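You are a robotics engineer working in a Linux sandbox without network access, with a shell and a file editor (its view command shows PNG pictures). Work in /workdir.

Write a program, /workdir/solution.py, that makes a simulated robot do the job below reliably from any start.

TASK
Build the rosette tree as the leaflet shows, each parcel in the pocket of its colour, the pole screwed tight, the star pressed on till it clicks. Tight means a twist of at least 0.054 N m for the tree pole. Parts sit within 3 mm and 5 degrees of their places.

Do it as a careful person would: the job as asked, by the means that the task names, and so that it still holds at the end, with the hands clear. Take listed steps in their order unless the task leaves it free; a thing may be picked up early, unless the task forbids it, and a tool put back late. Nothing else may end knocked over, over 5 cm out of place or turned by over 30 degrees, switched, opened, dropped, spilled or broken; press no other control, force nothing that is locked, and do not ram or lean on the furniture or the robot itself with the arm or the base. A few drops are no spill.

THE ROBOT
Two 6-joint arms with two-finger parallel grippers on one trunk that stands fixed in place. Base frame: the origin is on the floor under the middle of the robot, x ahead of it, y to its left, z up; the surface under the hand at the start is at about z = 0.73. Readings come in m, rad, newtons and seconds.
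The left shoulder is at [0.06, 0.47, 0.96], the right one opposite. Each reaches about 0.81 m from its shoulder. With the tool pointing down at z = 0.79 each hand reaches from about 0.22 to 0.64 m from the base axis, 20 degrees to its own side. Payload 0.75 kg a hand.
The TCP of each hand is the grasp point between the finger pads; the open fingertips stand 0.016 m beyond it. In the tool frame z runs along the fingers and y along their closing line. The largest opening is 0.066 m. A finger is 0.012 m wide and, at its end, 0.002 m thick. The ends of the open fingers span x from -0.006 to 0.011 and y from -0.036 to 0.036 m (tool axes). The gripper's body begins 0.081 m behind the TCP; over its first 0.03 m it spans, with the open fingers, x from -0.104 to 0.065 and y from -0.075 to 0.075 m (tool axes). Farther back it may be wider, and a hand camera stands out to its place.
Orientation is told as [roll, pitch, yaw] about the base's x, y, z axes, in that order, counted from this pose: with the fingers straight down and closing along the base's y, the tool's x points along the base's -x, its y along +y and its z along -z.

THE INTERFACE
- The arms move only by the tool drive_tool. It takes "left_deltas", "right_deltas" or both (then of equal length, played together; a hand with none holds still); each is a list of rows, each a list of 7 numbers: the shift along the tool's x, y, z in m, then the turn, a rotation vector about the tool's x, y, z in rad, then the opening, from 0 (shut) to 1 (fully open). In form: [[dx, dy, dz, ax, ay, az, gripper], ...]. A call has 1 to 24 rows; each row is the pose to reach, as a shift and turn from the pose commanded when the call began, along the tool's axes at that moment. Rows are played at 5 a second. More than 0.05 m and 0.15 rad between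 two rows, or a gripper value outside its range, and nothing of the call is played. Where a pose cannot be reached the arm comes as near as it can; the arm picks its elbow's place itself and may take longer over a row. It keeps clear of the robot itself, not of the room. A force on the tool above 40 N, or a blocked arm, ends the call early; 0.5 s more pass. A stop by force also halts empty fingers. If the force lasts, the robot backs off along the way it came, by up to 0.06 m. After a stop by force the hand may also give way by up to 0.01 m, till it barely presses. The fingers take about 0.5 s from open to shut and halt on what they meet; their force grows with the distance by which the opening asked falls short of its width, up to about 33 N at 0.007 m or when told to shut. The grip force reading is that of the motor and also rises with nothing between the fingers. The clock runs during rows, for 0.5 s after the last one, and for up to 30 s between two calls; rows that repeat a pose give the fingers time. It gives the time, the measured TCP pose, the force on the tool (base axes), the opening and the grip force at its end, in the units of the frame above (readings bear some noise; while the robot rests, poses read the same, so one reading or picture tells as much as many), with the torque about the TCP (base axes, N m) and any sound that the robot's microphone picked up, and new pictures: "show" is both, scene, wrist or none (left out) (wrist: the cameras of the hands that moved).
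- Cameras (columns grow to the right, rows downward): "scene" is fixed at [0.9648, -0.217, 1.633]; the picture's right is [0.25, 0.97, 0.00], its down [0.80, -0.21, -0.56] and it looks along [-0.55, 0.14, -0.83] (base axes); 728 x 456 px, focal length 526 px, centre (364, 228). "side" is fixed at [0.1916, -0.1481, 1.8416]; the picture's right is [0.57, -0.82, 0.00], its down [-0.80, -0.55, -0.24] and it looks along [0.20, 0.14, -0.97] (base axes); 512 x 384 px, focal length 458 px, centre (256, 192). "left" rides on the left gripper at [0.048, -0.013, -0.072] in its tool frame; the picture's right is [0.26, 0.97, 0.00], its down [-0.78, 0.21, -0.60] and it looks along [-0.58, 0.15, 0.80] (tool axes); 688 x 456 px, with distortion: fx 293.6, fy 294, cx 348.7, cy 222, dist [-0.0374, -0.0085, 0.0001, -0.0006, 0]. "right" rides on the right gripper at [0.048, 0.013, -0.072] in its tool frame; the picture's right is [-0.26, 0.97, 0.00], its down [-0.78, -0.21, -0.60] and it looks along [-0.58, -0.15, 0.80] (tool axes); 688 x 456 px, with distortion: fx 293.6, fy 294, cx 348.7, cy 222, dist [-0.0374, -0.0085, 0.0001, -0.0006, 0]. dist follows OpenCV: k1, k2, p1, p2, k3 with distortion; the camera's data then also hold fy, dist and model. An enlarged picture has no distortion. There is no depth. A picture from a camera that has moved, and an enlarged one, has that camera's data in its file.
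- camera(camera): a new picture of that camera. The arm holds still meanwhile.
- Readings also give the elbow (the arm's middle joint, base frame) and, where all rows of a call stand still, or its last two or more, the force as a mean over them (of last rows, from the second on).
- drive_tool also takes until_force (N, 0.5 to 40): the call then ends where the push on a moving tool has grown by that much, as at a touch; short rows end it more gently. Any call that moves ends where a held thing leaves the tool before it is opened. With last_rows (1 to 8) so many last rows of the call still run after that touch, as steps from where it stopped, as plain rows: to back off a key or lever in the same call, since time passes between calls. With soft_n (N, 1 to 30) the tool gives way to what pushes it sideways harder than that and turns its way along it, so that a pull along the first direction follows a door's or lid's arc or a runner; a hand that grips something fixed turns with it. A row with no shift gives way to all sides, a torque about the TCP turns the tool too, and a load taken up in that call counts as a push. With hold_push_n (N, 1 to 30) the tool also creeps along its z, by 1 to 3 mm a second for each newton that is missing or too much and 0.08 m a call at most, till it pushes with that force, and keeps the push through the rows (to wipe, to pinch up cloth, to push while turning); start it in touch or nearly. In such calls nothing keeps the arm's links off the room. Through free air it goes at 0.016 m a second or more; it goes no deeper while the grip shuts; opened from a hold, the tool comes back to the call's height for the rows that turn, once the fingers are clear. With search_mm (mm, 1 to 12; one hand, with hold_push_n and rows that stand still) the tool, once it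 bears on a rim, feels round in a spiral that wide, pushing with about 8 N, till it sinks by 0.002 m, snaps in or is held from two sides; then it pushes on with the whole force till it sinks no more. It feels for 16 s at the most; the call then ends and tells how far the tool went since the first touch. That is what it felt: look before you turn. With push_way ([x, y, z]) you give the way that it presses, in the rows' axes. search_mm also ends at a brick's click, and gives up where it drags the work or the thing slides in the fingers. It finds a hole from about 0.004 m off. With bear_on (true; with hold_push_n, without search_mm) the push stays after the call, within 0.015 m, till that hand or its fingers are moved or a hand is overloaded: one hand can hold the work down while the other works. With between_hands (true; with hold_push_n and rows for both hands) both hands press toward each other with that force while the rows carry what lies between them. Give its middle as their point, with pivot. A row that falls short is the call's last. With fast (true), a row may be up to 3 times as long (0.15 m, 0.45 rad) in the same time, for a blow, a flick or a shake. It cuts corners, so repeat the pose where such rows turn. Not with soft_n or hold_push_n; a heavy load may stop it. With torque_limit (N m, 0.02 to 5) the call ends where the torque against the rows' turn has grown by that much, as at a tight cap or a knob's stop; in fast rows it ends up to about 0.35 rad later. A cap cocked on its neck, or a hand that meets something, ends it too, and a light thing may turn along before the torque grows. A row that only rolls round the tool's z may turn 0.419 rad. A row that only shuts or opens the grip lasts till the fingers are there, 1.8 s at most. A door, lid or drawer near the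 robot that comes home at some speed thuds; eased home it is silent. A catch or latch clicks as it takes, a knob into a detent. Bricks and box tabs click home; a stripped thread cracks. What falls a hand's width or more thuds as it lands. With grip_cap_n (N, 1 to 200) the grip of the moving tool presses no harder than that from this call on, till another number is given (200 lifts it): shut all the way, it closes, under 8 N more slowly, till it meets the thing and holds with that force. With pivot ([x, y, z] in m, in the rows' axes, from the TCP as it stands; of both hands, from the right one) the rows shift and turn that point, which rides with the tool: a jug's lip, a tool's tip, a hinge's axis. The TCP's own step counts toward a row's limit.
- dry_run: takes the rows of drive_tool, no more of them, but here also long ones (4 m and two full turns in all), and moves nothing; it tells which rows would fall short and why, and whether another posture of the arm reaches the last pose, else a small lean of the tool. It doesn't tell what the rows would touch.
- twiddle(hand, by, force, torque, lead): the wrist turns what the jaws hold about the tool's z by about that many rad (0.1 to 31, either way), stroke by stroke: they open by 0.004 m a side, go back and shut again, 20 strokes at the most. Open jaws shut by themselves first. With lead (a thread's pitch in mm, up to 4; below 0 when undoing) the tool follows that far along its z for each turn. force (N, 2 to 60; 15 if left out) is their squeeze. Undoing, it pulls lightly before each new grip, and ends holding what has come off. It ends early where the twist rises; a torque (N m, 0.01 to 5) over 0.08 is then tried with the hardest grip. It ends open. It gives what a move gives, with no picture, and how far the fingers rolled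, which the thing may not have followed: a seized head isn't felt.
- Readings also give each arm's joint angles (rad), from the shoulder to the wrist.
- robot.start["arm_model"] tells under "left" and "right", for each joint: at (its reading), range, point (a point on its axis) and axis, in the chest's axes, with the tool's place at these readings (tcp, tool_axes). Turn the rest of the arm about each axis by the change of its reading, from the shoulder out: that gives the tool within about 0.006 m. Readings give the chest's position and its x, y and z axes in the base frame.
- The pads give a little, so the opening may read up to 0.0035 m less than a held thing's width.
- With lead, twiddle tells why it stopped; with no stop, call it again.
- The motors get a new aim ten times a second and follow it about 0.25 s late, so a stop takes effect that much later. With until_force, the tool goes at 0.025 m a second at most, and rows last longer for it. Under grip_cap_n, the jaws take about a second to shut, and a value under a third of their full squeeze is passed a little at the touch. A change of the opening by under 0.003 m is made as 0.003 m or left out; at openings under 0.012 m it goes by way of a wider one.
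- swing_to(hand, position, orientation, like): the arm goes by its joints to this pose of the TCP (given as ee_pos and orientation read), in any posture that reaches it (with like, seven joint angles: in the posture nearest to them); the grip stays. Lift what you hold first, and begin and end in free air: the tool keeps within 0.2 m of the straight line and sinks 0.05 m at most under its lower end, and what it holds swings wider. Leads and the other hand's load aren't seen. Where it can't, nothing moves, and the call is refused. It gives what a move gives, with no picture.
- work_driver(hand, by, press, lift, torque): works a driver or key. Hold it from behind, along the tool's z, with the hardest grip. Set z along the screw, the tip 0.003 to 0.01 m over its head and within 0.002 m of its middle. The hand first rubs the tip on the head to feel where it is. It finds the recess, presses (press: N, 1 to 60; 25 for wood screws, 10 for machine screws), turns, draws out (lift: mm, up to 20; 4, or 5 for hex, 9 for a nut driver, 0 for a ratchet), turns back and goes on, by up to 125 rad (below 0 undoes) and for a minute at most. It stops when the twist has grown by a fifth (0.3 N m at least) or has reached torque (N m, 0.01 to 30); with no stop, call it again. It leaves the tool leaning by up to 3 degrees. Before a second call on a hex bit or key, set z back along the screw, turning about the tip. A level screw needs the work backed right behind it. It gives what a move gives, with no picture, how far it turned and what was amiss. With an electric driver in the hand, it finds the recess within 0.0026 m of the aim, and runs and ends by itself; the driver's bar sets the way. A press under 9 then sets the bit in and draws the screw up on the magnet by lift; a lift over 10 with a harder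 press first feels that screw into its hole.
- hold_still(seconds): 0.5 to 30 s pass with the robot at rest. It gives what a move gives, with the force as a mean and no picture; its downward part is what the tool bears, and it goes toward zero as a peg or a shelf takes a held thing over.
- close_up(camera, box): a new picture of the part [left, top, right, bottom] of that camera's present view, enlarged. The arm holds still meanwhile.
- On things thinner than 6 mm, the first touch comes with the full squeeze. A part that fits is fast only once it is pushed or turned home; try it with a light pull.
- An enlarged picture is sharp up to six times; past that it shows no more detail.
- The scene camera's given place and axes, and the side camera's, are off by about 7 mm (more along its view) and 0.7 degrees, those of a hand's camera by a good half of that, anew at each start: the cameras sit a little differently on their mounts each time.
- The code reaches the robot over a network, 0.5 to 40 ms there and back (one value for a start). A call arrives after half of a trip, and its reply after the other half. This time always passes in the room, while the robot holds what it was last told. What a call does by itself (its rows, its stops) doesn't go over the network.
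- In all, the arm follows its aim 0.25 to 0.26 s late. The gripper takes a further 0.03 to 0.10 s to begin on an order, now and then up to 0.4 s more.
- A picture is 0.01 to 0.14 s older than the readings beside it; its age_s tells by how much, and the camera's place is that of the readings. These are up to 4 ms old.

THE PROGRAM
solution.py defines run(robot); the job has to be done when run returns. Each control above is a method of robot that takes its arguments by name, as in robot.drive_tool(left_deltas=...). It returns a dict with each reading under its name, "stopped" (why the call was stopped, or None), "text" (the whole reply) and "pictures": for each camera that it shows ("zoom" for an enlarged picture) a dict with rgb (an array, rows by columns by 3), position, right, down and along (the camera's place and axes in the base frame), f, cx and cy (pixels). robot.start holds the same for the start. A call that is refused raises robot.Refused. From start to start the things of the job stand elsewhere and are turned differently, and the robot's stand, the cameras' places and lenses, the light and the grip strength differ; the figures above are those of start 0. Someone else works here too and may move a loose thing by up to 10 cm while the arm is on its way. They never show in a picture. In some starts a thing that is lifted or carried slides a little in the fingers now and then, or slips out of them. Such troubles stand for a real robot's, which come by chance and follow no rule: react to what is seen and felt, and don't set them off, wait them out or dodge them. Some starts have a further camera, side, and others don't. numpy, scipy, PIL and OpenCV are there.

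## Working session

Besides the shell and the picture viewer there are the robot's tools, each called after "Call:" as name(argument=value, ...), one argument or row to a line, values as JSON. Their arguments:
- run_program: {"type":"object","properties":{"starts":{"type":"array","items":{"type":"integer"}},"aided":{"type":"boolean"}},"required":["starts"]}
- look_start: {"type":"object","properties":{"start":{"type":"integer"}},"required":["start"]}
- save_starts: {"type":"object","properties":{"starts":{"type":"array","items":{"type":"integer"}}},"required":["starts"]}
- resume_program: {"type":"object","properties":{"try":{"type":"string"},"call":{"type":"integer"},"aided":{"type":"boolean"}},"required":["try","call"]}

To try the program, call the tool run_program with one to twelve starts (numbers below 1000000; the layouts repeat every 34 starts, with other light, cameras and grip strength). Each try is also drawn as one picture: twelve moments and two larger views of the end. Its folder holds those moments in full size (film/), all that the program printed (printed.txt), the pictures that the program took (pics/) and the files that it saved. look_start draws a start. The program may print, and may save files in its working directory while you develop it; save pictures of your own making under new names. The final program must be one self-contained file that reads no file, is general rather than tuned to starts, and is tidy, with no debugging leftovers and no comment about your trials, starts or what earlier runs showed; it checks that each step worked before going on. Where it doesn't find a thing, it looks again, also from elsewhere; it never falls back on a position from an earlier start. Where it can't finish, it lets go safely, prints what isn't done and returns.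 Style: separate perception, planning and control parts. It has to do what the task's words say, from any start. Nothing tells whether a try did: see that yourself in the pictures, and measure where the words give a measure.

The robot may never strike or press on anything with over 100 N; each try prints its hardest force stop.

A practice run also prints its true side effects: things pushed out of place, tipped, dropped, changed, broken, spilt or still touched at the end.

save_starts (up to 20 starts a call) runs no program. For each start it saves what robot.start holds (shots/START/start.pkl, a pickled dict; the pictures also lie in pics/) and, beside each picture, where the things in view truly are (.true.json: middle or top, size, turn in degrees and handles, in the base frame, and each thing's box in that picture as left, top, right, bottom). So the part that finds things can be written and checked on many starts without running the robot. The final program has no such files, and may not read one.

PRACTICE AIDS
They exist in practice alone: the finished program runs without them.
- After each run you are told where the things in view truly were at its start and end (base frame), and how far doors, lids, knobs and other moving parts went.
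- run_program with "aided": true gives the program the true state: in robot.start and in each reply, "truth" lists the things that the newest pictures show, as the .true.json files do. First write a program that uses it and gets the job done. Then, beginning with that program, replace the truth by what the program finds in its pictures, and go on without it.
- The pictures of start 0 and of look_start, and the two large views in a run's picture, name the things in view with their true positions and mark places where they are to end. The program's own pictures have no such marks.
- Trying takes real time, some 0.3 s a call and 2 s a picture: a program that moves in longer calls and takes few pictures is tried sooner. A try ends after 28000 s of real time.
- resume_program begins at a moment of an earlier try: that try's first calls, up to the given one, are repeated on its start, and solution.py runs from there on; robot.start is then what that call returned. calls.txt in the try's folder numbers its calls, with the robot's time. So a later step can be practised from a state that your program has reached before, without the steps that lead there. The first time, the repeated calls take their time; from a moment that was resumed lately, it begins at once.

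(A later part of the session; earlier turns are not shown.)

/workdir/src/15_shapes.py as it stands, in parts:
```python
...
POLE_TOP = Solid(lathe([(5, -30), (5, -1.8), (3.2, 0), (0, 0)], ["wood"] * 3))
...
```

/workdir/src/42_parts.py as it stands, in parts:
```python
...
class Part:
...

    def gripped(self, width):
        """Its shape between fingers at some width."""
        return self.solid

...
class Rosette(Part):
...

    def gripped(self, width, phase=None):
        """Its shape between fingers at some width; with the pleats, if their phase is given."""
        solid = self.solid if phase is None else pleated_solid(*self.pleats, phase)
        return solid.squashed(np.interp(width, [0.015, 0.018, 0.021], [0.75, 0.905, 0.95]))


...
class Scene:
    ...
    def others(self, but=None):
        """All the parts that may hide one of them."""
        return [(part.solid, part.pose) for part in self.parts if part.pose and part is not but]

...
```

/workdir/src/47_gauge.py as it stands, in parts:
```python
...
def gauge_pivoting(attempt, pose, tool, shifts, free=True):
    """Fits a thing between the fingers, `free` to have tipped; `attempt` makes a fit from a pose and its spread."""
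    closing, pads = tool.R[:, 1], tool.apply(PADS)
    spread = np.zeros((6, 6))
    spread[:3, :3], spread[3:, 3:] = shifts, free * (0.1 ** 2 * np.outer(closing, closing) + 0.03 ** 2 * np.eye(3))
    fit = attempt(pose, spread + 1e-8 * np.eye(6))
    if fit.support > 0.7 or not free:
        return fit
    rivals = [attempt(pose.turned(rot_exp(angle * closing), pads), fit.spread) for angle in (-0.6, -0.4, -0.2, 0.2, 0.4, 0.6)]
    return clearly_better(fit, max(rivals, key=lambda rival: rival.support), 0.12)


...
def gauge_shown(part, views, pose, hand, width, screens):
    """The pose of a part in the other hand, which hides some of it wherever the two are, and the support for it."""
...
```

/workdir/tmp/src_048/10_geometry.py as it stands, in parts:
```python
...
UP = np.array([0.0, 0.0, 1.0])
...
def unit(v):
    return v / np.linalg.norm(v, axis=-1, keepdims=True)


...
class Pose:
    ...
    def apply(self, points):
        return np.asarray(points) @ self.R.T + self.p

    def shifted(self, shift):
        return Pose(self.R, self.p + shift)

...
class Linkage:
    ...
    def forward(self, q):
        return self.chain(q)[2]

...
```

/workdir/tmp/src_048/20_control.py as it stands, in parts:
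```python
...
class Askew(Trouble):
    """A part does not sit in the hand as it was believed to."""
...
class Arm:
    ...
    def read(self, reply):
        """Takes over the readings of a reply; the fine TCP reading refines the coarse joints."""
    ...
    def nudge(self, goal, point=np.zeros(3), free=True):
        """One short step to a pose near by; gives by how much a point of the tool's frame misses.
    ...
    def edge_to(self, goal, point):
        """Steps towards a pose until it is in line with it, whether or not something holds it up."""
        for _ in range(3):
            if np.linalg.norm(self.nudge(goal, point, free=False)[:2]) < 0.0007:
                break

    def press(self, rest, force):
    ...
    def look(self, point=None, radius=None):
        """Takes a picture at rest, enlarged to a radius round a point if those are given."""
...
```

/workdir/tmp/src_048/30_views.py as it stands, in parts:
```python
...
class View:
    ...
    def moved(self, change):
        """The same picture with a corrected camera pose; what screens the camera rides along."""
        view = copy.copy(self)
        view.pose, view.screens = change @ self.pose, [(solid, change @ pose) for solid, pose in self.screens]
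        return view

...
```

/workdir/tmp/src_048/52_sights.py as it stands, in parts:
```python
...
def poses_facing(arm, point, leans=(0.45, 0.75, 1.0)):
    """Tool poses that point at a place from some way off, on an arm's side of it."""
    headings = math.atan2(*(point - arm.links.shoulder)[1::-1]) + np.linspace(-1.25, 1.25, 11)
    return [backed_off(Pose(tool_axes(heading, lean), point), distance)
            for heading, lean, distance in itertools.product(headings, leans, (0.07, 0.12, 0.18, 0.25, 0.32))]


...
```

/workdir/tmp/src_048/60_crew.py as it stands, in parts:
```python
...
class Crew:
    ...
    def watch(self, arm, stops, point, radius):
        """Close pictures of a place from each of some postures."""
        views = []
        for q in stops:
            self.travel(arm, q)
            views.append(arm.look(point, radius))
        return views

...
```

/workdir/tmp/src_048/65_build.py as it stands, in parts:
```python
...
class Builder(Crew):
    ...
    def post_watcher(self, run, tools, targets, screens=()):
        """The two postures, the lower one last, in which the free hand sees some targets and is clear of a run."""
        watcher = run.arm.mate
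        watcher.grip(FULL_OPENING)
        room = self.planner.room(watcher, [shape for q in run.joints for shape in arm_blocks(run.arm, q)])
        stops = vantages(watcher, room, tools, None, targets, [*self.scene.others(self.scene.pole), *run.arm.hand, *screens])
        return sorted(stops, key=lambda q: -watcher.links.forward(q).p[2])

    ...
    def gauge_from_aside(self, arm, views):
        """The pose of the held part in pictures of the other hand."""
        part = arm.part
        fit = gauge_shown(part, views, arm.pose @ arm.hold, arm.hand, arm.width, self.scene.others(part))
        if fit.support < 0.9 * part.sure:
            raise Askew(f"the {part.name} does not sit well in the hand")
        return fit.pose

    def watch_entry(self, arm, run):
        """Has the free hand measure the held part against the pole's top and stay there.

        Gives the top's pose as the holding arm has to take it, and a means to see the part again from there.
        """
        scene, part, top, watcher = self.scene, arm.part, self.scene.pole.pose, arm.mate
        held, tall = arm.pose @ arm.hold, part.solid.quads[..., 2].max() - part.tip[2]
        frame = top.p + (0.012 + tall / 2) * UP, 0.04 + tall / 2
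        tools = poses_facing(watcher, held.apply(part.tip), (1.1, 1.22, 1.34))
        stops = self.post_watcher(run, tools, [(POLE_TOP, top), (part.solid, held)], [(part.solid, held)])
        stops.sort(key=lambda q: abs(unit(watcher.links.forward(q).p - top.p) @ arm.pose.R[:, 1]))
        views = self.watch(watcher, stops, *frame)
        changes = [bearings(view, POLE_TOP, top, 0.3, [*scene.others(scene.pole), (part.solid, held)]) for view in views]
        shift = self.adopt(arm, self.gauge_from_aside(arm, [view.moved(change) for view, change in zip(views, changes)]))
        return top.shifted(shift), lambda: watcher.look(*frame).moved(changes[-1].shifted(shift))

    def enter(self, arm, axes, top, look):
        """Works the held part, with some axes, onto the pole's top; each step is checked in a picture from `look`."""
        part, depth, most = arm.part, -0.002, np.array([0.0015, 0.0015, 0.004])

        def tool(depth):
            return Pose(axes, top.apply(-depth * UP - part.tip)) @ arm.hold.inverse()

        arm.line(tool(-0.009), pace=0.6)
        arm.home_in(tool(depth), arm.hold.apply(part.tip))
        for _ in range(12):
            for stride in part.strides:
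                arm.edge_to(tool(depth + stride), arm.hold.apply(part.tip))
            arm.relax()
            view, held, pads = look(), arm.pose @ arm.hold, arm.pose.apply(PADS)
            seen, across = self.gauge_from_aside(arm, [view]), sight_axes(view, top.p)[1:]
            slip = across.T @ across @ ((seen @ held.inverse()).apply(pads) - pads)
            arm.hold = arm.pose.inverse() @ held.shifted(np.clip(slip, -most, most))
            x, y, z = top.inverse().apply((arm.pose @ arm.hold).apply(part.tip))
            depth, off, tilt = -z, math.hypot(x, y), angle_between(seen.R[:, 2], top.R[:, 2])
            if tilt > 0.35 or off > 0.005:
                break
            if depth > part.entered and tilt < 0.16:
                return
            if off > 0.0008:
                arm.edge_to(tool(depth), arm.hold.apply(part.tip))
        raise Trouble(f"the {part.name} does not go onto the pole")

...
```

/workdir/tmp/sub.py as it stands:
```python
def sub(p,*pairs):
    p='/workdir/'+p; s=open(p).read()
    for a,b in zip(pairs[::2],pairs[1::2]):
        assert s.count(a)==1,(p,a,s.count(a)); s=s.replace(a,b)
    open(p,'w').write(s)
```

```bash
cd /workdir && cat > tmp/e.py <<'EOF'
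exec(open('tmp/sub.py').read())
sub('src/42_parts.py','''    def gripped(self, width):
        """Its shape between fingers at some width."""''','''    def gripped(self, width, phase=None):
        """Its shape between fingers at some width; with its pleats, if it has any and their phase is given."""''',
'''        """Its shape between fingers at some width; with the pleats, if their phase is given."""
''','')
sub('src/20_control.py','''        """Steps towards a pose until it is in line with it, whether or not something holds it up."""
        for _ in range(3):
            if np.linalg.norm(self.nudge(goal, point, free=False)[:2]) < 0.0007:
                break
''','''        """Steps down towards a pose until it is in line with it, whether it is held up above it or gets beyond."""
        for _ in range(3):
            miss = self.nudge(goal, point, free=False)
            if np.linalg.norm(miss[:2]) < 0.0007:
                break
            goal = goal.shifted(min(miss[2], 0) * UP)
''')
sub('src/65_build.py','''        part = arm.part
        fit = gauge_shown(part, views, arm.pose @ arm.hold, arm.hand, arm.width, self.scene.others(part))
        if fit.support < 0.9 * part.sure:
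            raise Askew(f"the {part.name} does not sit well in the hand")
        return fit.pose
''','''        part = arm.part
        pose, support = gauge_shown(part, views, arm.pose @ arm.hold, arm.hand, arm.width, self.scene.others(part))
        if support < 0.45:
            raise Askew(f"the {part.name} does not sit well in the hand")
        return pose
''','''        frame = top.p + (0.012 + tall / 2) * UP, 0.04 + tall / 2
        tools = poses_facing(watcher, held.apply(part.tip), (1.1, 1.22, 1.34))
        stops = self.post_watcher(run, tools, [(POLE_TOP, top), (part.solid, held)], [(part.solid, held)])
        stops.sort(key=lambda q: abs(unit(watcher.links.forward(q).p - top.p) @ arm.pose.R[:, 1]))
        views = self.watch(watcher, stops, *frame)
''','''        middle, radius, shown = top.p + tall / 2 * UP, max(0.04 + tall / 2, part.radius), (part.gripped(arm.width, 0), held)
        tools = poses_facing(watcher, held.apply(part.tip), (1.1, 1.22, 1.34))
        stops = self.post_watcher(run, tools, [(POLE_TOP, top), shown], [shown])
        stops.sort(key=lambda q: abs(unit(watcher.links.forward(q).p - top.p) @ arm.pose.R[:, 1]))
        views = self.watch(watcher, stops, middle + 0.012 * UP, radius)
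''','''lambda: watcher.look(*frame).moved(''','''lambda: watcher.look(middle - 0.018 * UP, radius).moved(''',
'''        for _ in range(12):
            for stride''','''        for _ in range(16):
            for stride''')
EOF
python3 tmp/e.py; tmp/lg.sh 048_start10 1405 1480 | grep -v bearings; python3 tmp/gm.py 3 500 048_start10:$(tmp/lg.sh 048_start10 1420 1436 | grep -oE "g[0-9]+ gauge_from" | grep -oE "[0-9]+" | sed 's/$/f/' | paste -sd,)
```

```text
#1417 g204 gauge_from_aside gold_star n1 sup 0.83 d [-1.7 -2.8 0.1] [0.8 0.4 0.2]
#1417 ENTRY depth 1.9 off 0.6 tilt 1 slip [-0.7 0.1 0.4]
#1424 g205 gauge_from_aside gold_star n1 sup 0.47 d [0.0 -3.5 0.0] [-0.0 2.2 0.3]
#1424 ENTRY depth 1.5 off 1.9 tilt 2 slip [1.3 -0.4 0.3]
#1435 g206 gauge_from_aside gold_star n1 sup 0.39 d [-0.6 -3.2 -0.4] [0.0 1.6 0.5]
#1435 TROUBLE the gold star does not sit well in the hand
#1435 RECOVER
#1436 DELIVER gold star 4
#1441 g207 held gold_star n1 sup 0.80 d [0.0 0.2 -0.4] [0.4 3.9 0.5]
#1451 g210 gauge_from_aside gold_star n2 sup 0.65 d [-0.5 1.8 0.0] [-1.0 1.3 -0.2]
#1451 adopt shift [0.3 -2.0 -0.0]
#1462 g211 gauge_from_aside gold_star n1 sup 0.80 d [-1.0 -2.9 0.7] [0.9 -0.1 0.2]
#1462 ENTRY depth 1.2 off 0.1 tilt 1 slip [-0.1 -0.1 1.1]
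#1467 g212 gauge_from_aside gold_star n1 sup 0.81 d [-1.0 -2.8 -0.5] [1.0 0.3 0.1]
#1467 ENTRY depth 1.6 off 0.2 tilt 1 slip [-0.1 0.0 -0.1]
#1475 g213 gauge_from_aside gold_star n1 sup 0.84 d [-1.0 -2.6 -0.5] [0.9 0.3 0.1]
#1475 ENTRY depth 10.0 off 0.5 tilt 1 slip [-0.2 0.1 -0.2]
```

View /workdir/tmp/a.png

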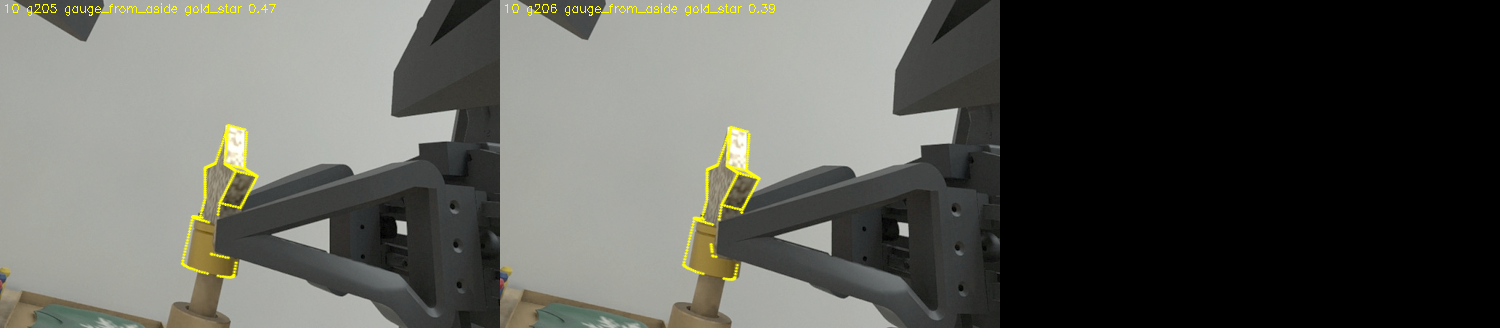

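```bash
cd /workdir && sed -i 's/for angle in (-0.6, -0.4, -0.2, 0.2, 0.4, 0.6)\]/for angle in (-0.6, -0.4, -0.2, -0.1, 0.1, 0.2, 0.4, 0.6)]/' src/47_gauge.py; tmp/lg.sh 048_start52 285 318 n | cut -c1-75| grep -v bearings; echo; tmp/lg.sh 048_start13 320 352 n | cut -c1-75| grep -v bearings; echo; tmp/lg.sh 048_start14 290 322 n | cut -c1-75| grep -v bearings; grep -h FOOT runs/048_*/log.txt | grep -v POLE | awk '{printf "%s %s %s; ", $4,$5,$6}'
```

```text
#291 g34 hanging_pole POLE_FOOT n2 sup 0.98 d [0.3 -1.0 0.4] [-0.2 -0.1 -0.
#291 adopt shift [-0.2 0.5 -0.3]
#291 FOOT [0.5 -0.0 14.2]
#293 nudge [-1.1 -0.2 -2.3] step [0.5 3.8 0.0 4.5 0.0 1.1] err [-0.1 3.7 -1
#294 nudge [0.5 0.2 0.7] step [0.0 0.5 -0.8 3.1 -1.3 -8.6] err [-0.1 -0.5 -
#295 nudge [-0.2 -0.1 -0.8] step [0.0 2.6 1.2 1.8 -1.7 -4.2] err [0.2 -0.7 
#296 nudge [0.5 -0.5 3.9] step [0.0 -0.6 -3.3 -7.1 1.4 6.9] err [0.0 -9.6 5
#297 nudge [-0.1 1.1 3.9] step [0.0 9.8 -6.8 1.1 0.0 4.3] err [-0.1 -5.0 0.
#298 nudge [0.8 -0.5 2.1] step [0.0 5.4 -1.6 -3.4 3.2 0.0] err [-0.8 -4.1 1
#299 nudge [1.2 -0.1 1.7] step [0.8 4.3 -1.6 4.2 2.5 4.3] err [-0.3 -3.1 1.
#300 nudge [-0.6 -0.4 -0.0] step [0.4 7.9 -2.6 0.0 -1.9 0.0] err [-0.3 -1.5
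#301 nudge [0.9 0.3 2.1] step [0.0 6.0 -4.5 4.1 0.9 -2.3] err [0.1 -2.8 0.8
#302 nudge [-0.4 -0.4 -1.6] step [0.0 2.5 0.4 -1.2 0.0 2.6] err [0.2 2.1 -1
#303 nudge [-0.3 0.7 0.2] step [0.0 2.5 -1.8 4.3 -1.5 -4.1] err [0.5 0.5 -0
#304 nudge [0.3 0.6 0.5] step [-0.7 -0.8 1.3 -2.4 0.0 -2.0] err [0.7 0.7 -2
#305 nudge [-0.2 -0.0 0.7] step [-0.7 -0.7 2.5 -1.1 -1.2 0.0] err [0.6 -2.6
#317 g37 hanging_pole POLE_FOOT n2 sup 0.93 d [-0.3 -0.6 0.1] [0.0 -0.0 -0.
#317 adopt shift [0.3 0.6 -0.1]
#317 FOOT [0.5 0.2 -1.2]
#317 TROUBLE the pole's stud does not go into the base
#317 RECOVER
#318 DELIVER wooden pole 9

#325 g38 hanging_pole POLE_FOOT n2 sup 0.96 d [-0.2 -2.7 2.5] [-1.5 0.4 -0.
#325 adopt shift [-0.6 -0.6 -2.3]
#325 FOOT [1.9 -1.8 16.8]
#327 nudge [1.4 1.8 2.0] step [1.3 7.2 3.7 7.1 -3.1 -5.8] err [3.9 -1.3 -3.
#328 nudge [0.6 1.5 0.3] step [-3.3 5.7 4.0 -2.5 -6.0 -0.9] err [1.6 2.6 -3
#329 nudge [0.2 -0.6 -0.4] step [-1.9 0.7 3.1 -0.8 0.0 0.0] err [-2.1 1.0 -
#330 nudge [0.7 -0.6 -0.3] step [1.7 -0.9 1.9 8.0 0.0 -2.0] err [1.4 -0.6 0
#331 nudge [-1.0 0.1 -0.7] step [-0.7 0.3 0.6 -3.3 -5.1 2.8] err [-2.3 2.0 
#332 nudge [0.4 -1.4 -1.1] step [1.5 -1.6 -0.5 6.5 4.8 -3.8] err [-1.9 1.1 
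#333 nudge [0.8 -0.7 0.0] step [2.3 -1.4 0.3 1.9 -1.8 -1.0] err [-0.6 -0.3 
#334 nudge [1.0 0.6 1.4] step [0.7 6.6 -1.1 0.0 -5.3 -2.7] err [-0.3 -0.5 -
#335 nudge [0.7 0.7 1.3] step [0.0 0.7 2.3 3.8 2.6 3.4] err [0.1 -0.6 -2.1 
#336 nudge [0.8 0.4 1.3] step [0.0 0.6 2.0 0.0 1.3 -0.9] err [-0.7 -0.6 -2.
#337 nudge [1.3 0.6 3.2] step [0.7 5.8 1.1 3.5 -1.1 -4.1] err [-0.8 -4.2 -1
#338 nudge [2.1 0.1 3.2] step [0.9 4.2 1.4 0.0 1.0 -2.9] err [-0.6 -4.3 -1.
#339 nudge [1.7 0.4 3.1] step [0.8 4.2 1.4 -2.1 0.0 3.0] err [-0.7 -3.9 -1.
#340 nudge [1.2 1.0 5.0] step [0.6 9.1 0.0 3.1 0.0 0.8] err [-0.3 -8.4 -1.0
#341 nudge [1.3 1.3 5.0] step [0.0 8.4 0.9 2.8 0.0 -3.2] err [-0.6 -7.1 -1.
#342 nudge [1.7 1.1 5.0] step [0.8 7.2 1.4 3.0 3.2 -3.3] err [-1.0 -7.0 -1.
#352 g41 hanging_pole POLE_FOOT n2 sup 0.86 d [-0.1 0.4 0.8] [-0.0 0.4 0.0]
#352 adopt shift [-0.8 -0.5 -0.8]
#352 FOOT [1.6 1.5 2.1]
#352 TROUBLE the pole's stud does not go into the base
#352 RECOVER

#297 g34 hanging_pole POLE_FOOT n2 sup 0.77 d [-0.4 -2.5 0.0] [0.0 0.4 0.0]
#297 adopt shift [-0.5 2.5 -0.0]
#297 FOOT [1.5 -1.2 13.6]
#299 nudge [-0.1 -0.2 -0.3] step [-0.5 0.0 2.6 -2.6 0.0 0.0] err [0.8 -0.3 
#300 nudge [1.0 0.4 -0.9] step [-0.7 4.2 0.0 7.1 -0.9 -3.1] err [0.4 2.4 -0
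#301 nudge [-0.2 -0.9 0.6] step [-0.4 -0.4 1.4 -1.0 -1.5 3.7] err [0.2 -3.8
#302 nudge [2.1 0.9 0.7] step [0.0 4.0 -2.1 7.0 0.0 -1.1] err [-0.3 2.5 -5.
#303 nudge [0.8 -0.4 -0.8] step [0.0 -2.6 5.7 -2.5 -1.0 4.7] err [-0.0 2.7 
#304 nudge [-0.4 -0.5 -0.6] step [0.0 -2.1 4.9 7.6 0.0 0.0] err [0.1 -0.1 0
#305 nudge [0.1 0.7 0.8] step [0.0 0.0 0.0 4.3 0.0 -2.0] err [0.3 -0.3 0.0 
#306 nudge [1.1 0.4 1.2] step [0.0 5.0 0.0 0.0 1.5 -2.3] err [0.1 -0.1 -4.9
#307 nudge [1.1 0.4 1.3] step [-0.3 0.4 4.3 3.7 0.0 0.0] err [0.0 -0.1 -4.4
#308 nudge [1.0 0.4 1.3] step [0.0 0.0 4.3 2.1 0.0 -1.4] err [-0.1 -0.1 -4.
#309 nudge [1.5 1.0 3.2] step [0.0 4.4 3.1 3.5 0.0 -5.0] err [-0.8 -1.8 -3.
#310 nudge [1.5 2.3 3.3] step [0.9 1.6 3.9 -4.0 1.7 -1.3] err [1.8 -2.0 -2.
#311 nudge [0.3 2.1 3.3] step [-1.7 1.6 3.9 -6.3 0.0 4.2] err [1.3 -1.7 -3.
#312 nudge [1.5 2.2 5.1] step [-1.3 6.1 1.6 -5.9 0.0 -7.8] err [1.0 -6.0 0.
#313 nudge [1.5 2.3 5.2] step [-1.0 5.5 1.2 -9.0 0.0 1.7] err [0.9 -5.3 -0.
#314 nudge [1.4 2.1 4.9] step [-0.9 5.2 0.9 -10.5 0.0 1.8] err [0.7 -5.1 -0
#322 g37 hanging_pole POLE_FOOT n2 sup 0.80 d [-0.2 -1.4 0.2] [-0.8 0.1 0.0
#322 adopt shift [0.1 -0.4 -0.1]
#322 FOOT [1.9 0.9 1.8]
#322 TROUBLE the pole's stud does not go into the base
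#322 RECOVER
[-3.3 -2.0 6.9]; [0.2 -0.1 -3.9]; [-1.0 -0.8 15.6]; [-0.1 -0.5 -3.5]; [2.6 -3.9 14.9]; [-0.1 0.0 -3.4]; [0.3 -2.3 20.0]; [0.2 0.4 -2.4]; [1.9 -1.8 16.8]; [1.6 1.5 2.1]; [0.3 1.0 13.6]; [-0.2 0.1 -3.5]; [1.5 -1.2 13.6]; [1.9 0.9 1.8]; [1.4 -0.5 13.4]; [-0.0 0.1 -3.4]; [-0.1 1.9 12.1]; [0.0 -0.4 -3.5]; [0.5 -0.7 13.2]; [-0.1 0.1 -3.5]; [0.5 -0.0 14.2]; [0.5 0.2 -1.2]; [3.3 3.8 16.7]; [-0.1 0.1 -3.4]; [0.3 -0.9 14.3]; [-0.2 -0.2 -4.7]; 
```

```bash
cd /workdir && wc -l src/* && cat dev/build.sh && cat dev/harness.py
```

```text
    17 src/00_header.py
   147 src/10_geometry.py
   184 src/15_shapes.py
   258 src/20_control.py
   148 src/30_views.py
   139 src/35_fit.py
   105 src/40_map.py
   252 src/42_parts.py
   159 src/45_finder.py
   135 src/47_gauge.py
   120 src/50_plan.py
    65 src/52_sights.py
   174 src/55_choose.py
   168 src/60_crew.py
   415 src/65_build.py
  2486 total
#!/bin/bash
# usage: build.sh [dev files...]
cd /workdir
python3 - "$@" <<'P'
import glob,sys
parts=[open(f).read().strip('\n') for f in sorted(glob.glob('src/*.py'))]
if len(sys.argv)>1: parts+=[open('dev/devtools.py').read()]+[open(f).read() for f in sys.argv[1:]]
open('solution.py','w').write('\n\n\n'.join(parts)+'\n')
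P
python3 -m py_compile solution.py
import types, traceback
SOL=types.ModuleType('sol'); sys.modules['sol']=SOL
for _n,_c in list(globals().items()):
    if isinstance(_c,type) and _c.__module__ in(__name__,'builtins','sol') and _n[0].isupper(): _c.__module__='sol'; setattr(SOL,_n,_c)
def _vget(s):
    d=dict(s.__dict__); d['rgb']=cv2.imencode('.jpg',s.rgb,[cv2.IMWRITE_JPEG_QUALITY,96,cv2.IMWRITE_JPEG_SAMPLING_FACTOR,cv2.IMWRITE_JPEG_SAMPLING_FACTOR_444])[1]; return d
def _vset(s,d): s.__dict__.update(d); s.rgb=cv2.imdecode(d['rgb'],1)
View.__getstate__=_vget; View.__setstate__=_vset
Arm.__getstate__=lambda s:{k:v for k,v in s.__dict__.items() if k not in('robot','reply')}
MAXT=14; MAXTIME=7200
class DEV: depth=0; troubles=0; robot=None; builder=None; t0=time.time(); n0=0; k=0
def ncall(): return DEV.n0+(DEV.robot.n if DEV.robot else 0)
def log(*a):
    with open('log.txt','a') as o: print('#%d %.0fs'%(ncall(),time.time()-DEV.t0),*a,file=o)
def mm(v): return '['+' '.join('%.1f'%x for x in np.array(v)*1e3)+']'
def deg(v): return '['+' '.join('%.1f'%x for x in np.degrees(v))+']'
def solid_name(s):
    for n in 'POLE_HEEL BEAD TRUNK POLE POLE_TOP POLE_FOOT PARCEL BASE STAR CUP'.split():
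        if globals()[n].quads.shape==s.quads.shape and np.allclose(globals()[n].quads,s.quads): return n
    return 'ROSETTE'
def watch_gauge(f):
    def g(solid,views,pose,*a,**k):
        DEV.depth+=1
        try: fit=f(solid,views,pose,*a,**k)
        finally: DEV.depth-=1
        if DEV.robot and not DEV.depth:
            if f.__name__=='gauge_lying': pose=solid.pose
            DEV.k+=1; who=sys._getframe(1).f_code.co_name; name=f'g{DEV.k} {who} {solid.name.replace(" ","_") if isinstance(solid,Part) else solid_name(solid)}'
            log('  ',name,'n%d sup %.2f'%(len(fit.views),fit.support),'d',mm(fit.pose.p-pose.p),deg(rot_log(fit.pose.R@pose.R.T)))
            with open('gauges.pkl','ab') as o: pickle.dump(dict(k=DEV.k,name=name,fit=fit,f=f.__name__,pose=pose,a=a if f.__name__!='gauge_lying' else a[:1],kw=k),o)
        return fit
    return g
gauge,gauge_held,gauge_lying,gauge_shown,gauge_crosswise=map(watch_gauge,(gauge,gauge_held,gauge_lying,gauge_shown,gauge_crosswise))
def wrap_method(cls,name,before=None,after=None):
    f=getattr(cls,name)
    def g(s,*a,**k):
        if before: before(s,*a,**k)
        r=f(s,*a,**k)
        if after: after(s,r,*a,**k)
        return r
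    setattr(cls,name,g)
def checkpoint(b,*a):
    pickle.dump((b,ncall(),DEV.k),open(f'state_{ncall()}.pkl','wb'))
def _errand(b,e):
    if time.time()-DEV.t0>MAXTIME: raise KeyboardInterrupt
    DEV.builder=b; checkpoint(b); r=e.take; log('ERRAND',e.part.name,r.arm.side,'lean',r.grasp.lean,'cost %.1f'%e.cost,'at',mm(e.part.centre),'spot '+mm(e.spot.p) if e.spot else '')
wrap_method(Builder,'run_errand',_errand)
def _deliver(b,arm): checkpoint(b); log('DELIVER',arm.part.name,b.attempts)
wrap_method(Builder,'deliver',_deliver)
wrap_method(Builder,'recover',lambda b:log('RECOVER'))
_nudge=Arm.nudge; _play=Arm.play
def play(s,commands,**o):
    f=sys._getframe(1)
    if f.f_code.co_name=='nudge': L=f.f_locals; DEV.last=dict(side=s.side,q=s.q.copy(),motor=s.motor.copy(),prev=s.aim_joints.copy(),way=L['way'].copy(),target=L['target'].copy(),cmd=commands[0].copy(),free=L['free'],learned={k:v.copy() for k,v in s.learned_lag.items()},J=L['J'].copy(),t0=s.reply and s.reply['t'],who=sys._getframe(3).f_code.co_name,part=s.part and s.part.name)
    return _play(s,commands,**o)
def nudge(s,*a,**k):
    r=_nudge(s,*a,**k)
    if DEV.robot:
        d=DEV.last; log('      nudge',mm(r),'step',mm(d['target']-d['motor']),'err',mm(s.motor-d['target']))
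        with open('nudges.pkl','ab') as o: pickle.dump(dict(d,after=s.motor.copy(),miss=r,n=ncall(),t=s.reply['t'],force=s.force),o)
    return r
Arm.nudge=nudge; Arm.play=play
wrap_method(Arm,'grip',None,lambda s,r,o,*a,**k:o==0 and log('   grip',s.width,s.reply[s.side+'_grasp_force']))
wrap_method(Arm,'press',None,lambda s,r,rest,f:log('   press',f,mm(s.pose.p-s.links.forward(rest+s.offsets).p),s.force,s.sounds))
wrap_method(Builder,'adopt',None,lambda s,r,*a:log('   adopt shift',mm(r)))
wrap_method(Builder,'check_hanging_pole',None,lambda s,r,*a:log('   FOOT',mm((s.scene.base.inverse()@a[0].pose@a[0].hold).apply(s.scene.pole.tip))))
wrap_method(Builder,'pole_gap',None,lambda s,r,*a:log('   GAP %.2f'%(r*1e3)))
_ab=angle_between
def angle_between(a,b):
    r=_ab(a,b); f=sys._getframe(1)
    if f.f_code.co_name=='enter': L=f.f_locals; log('   ENTRY depth %.1f off %.1f tilt %.0f slip'%(-L['z']*1e3,math.hypot(L['x'],L['y'])*1e3,np.degrees(r)),mm(L['slip']))
    return r
_build=Builder.step
def _step(b):
    try: _build(b)
    except (ValueError,IndexError,cv2.error): log(traceback.format_exc()); print('FAULT',traceback.format_exc()[-500:]); raise
Builder.step=_step
def _finder(s,scene,views,*a):
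    if DEV.robot: pickle.dump(views,open(f'survey_{ncall()}.pkl','wb'))
wrap_method(Finder,'__init__',_finder)
wrap_method(Finder,'find_parts',None,lambda s,r,*a:DEV.robot and log('SURVEY missing:',[p.name for p in s.scene.loose() if not p.pose]))
_ti=Trouble.__init__
def _trouble(s,*a):
    _ti(s,*a)
    if DEV.robot and isinstance(s,Resisted): log('resisted')
    elif DEV.robot:
        log('TROUBLE',*a); print('#%d'%ncall(),'T:',str(a[0])[:110]); DEV.troubles+=1
        if DEV.troubles>=MAXT and type(s).__name__!='Resisted': raise KeyboardInterrupt
Trouble.__init__=_trouble
RESUME=None
_run=run
def run(robot):
    DEV.robot=robot=Rec(robot)
    try:
        if RESUME:
            b,DEV.n0,DEV.k=pickle.load(open(RESUME,'rb')); robot.n0=DEV.n0
            for arm in b.arms.values():
                rested=arm.rested; arm.robot=robot; arm.read(robot.start) if arm.side+'_ee_pos' in robot.start else None; arm.rested=rested
            b.scene.__dict__.setdefault('refuted',[]); b.__dict__.setdefault('reseatings',2); l,r=b.arms.values(); l.mate,r.mate=r,l
            for p,f in zip(b.scene.parts,Scene().parts): p.__dict__.pop('gripped',0); p.__dict__.pop('shown',0); p.__dict__.update({k:v for k,v in f.__dict__.items() if k not in p.__dict__})
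            if '_prep' in globals(): DEV.builder=b; _prep(b,robot)
            DEV.builder=b; t=b.build(); b.finish(); print('left',[p.name for p in b.scene.loose()],t)
        else: _run(robot)
    except (Exception,KeyboardInterrupt):
        if DEV.builder: checkpoint(DEV.builder)
        log(traceback.format_exc()); print('ABORT' if 'KeyboardInterrupt' in traceback.format_exc() else traceback.format_exc()[-700:])
    import resource; log('END rss',resource.getrusage(0).ru_maxrss//1024); print('calls',ncall(),'real %.0fs'%(time.time()-DEV.t0))
```

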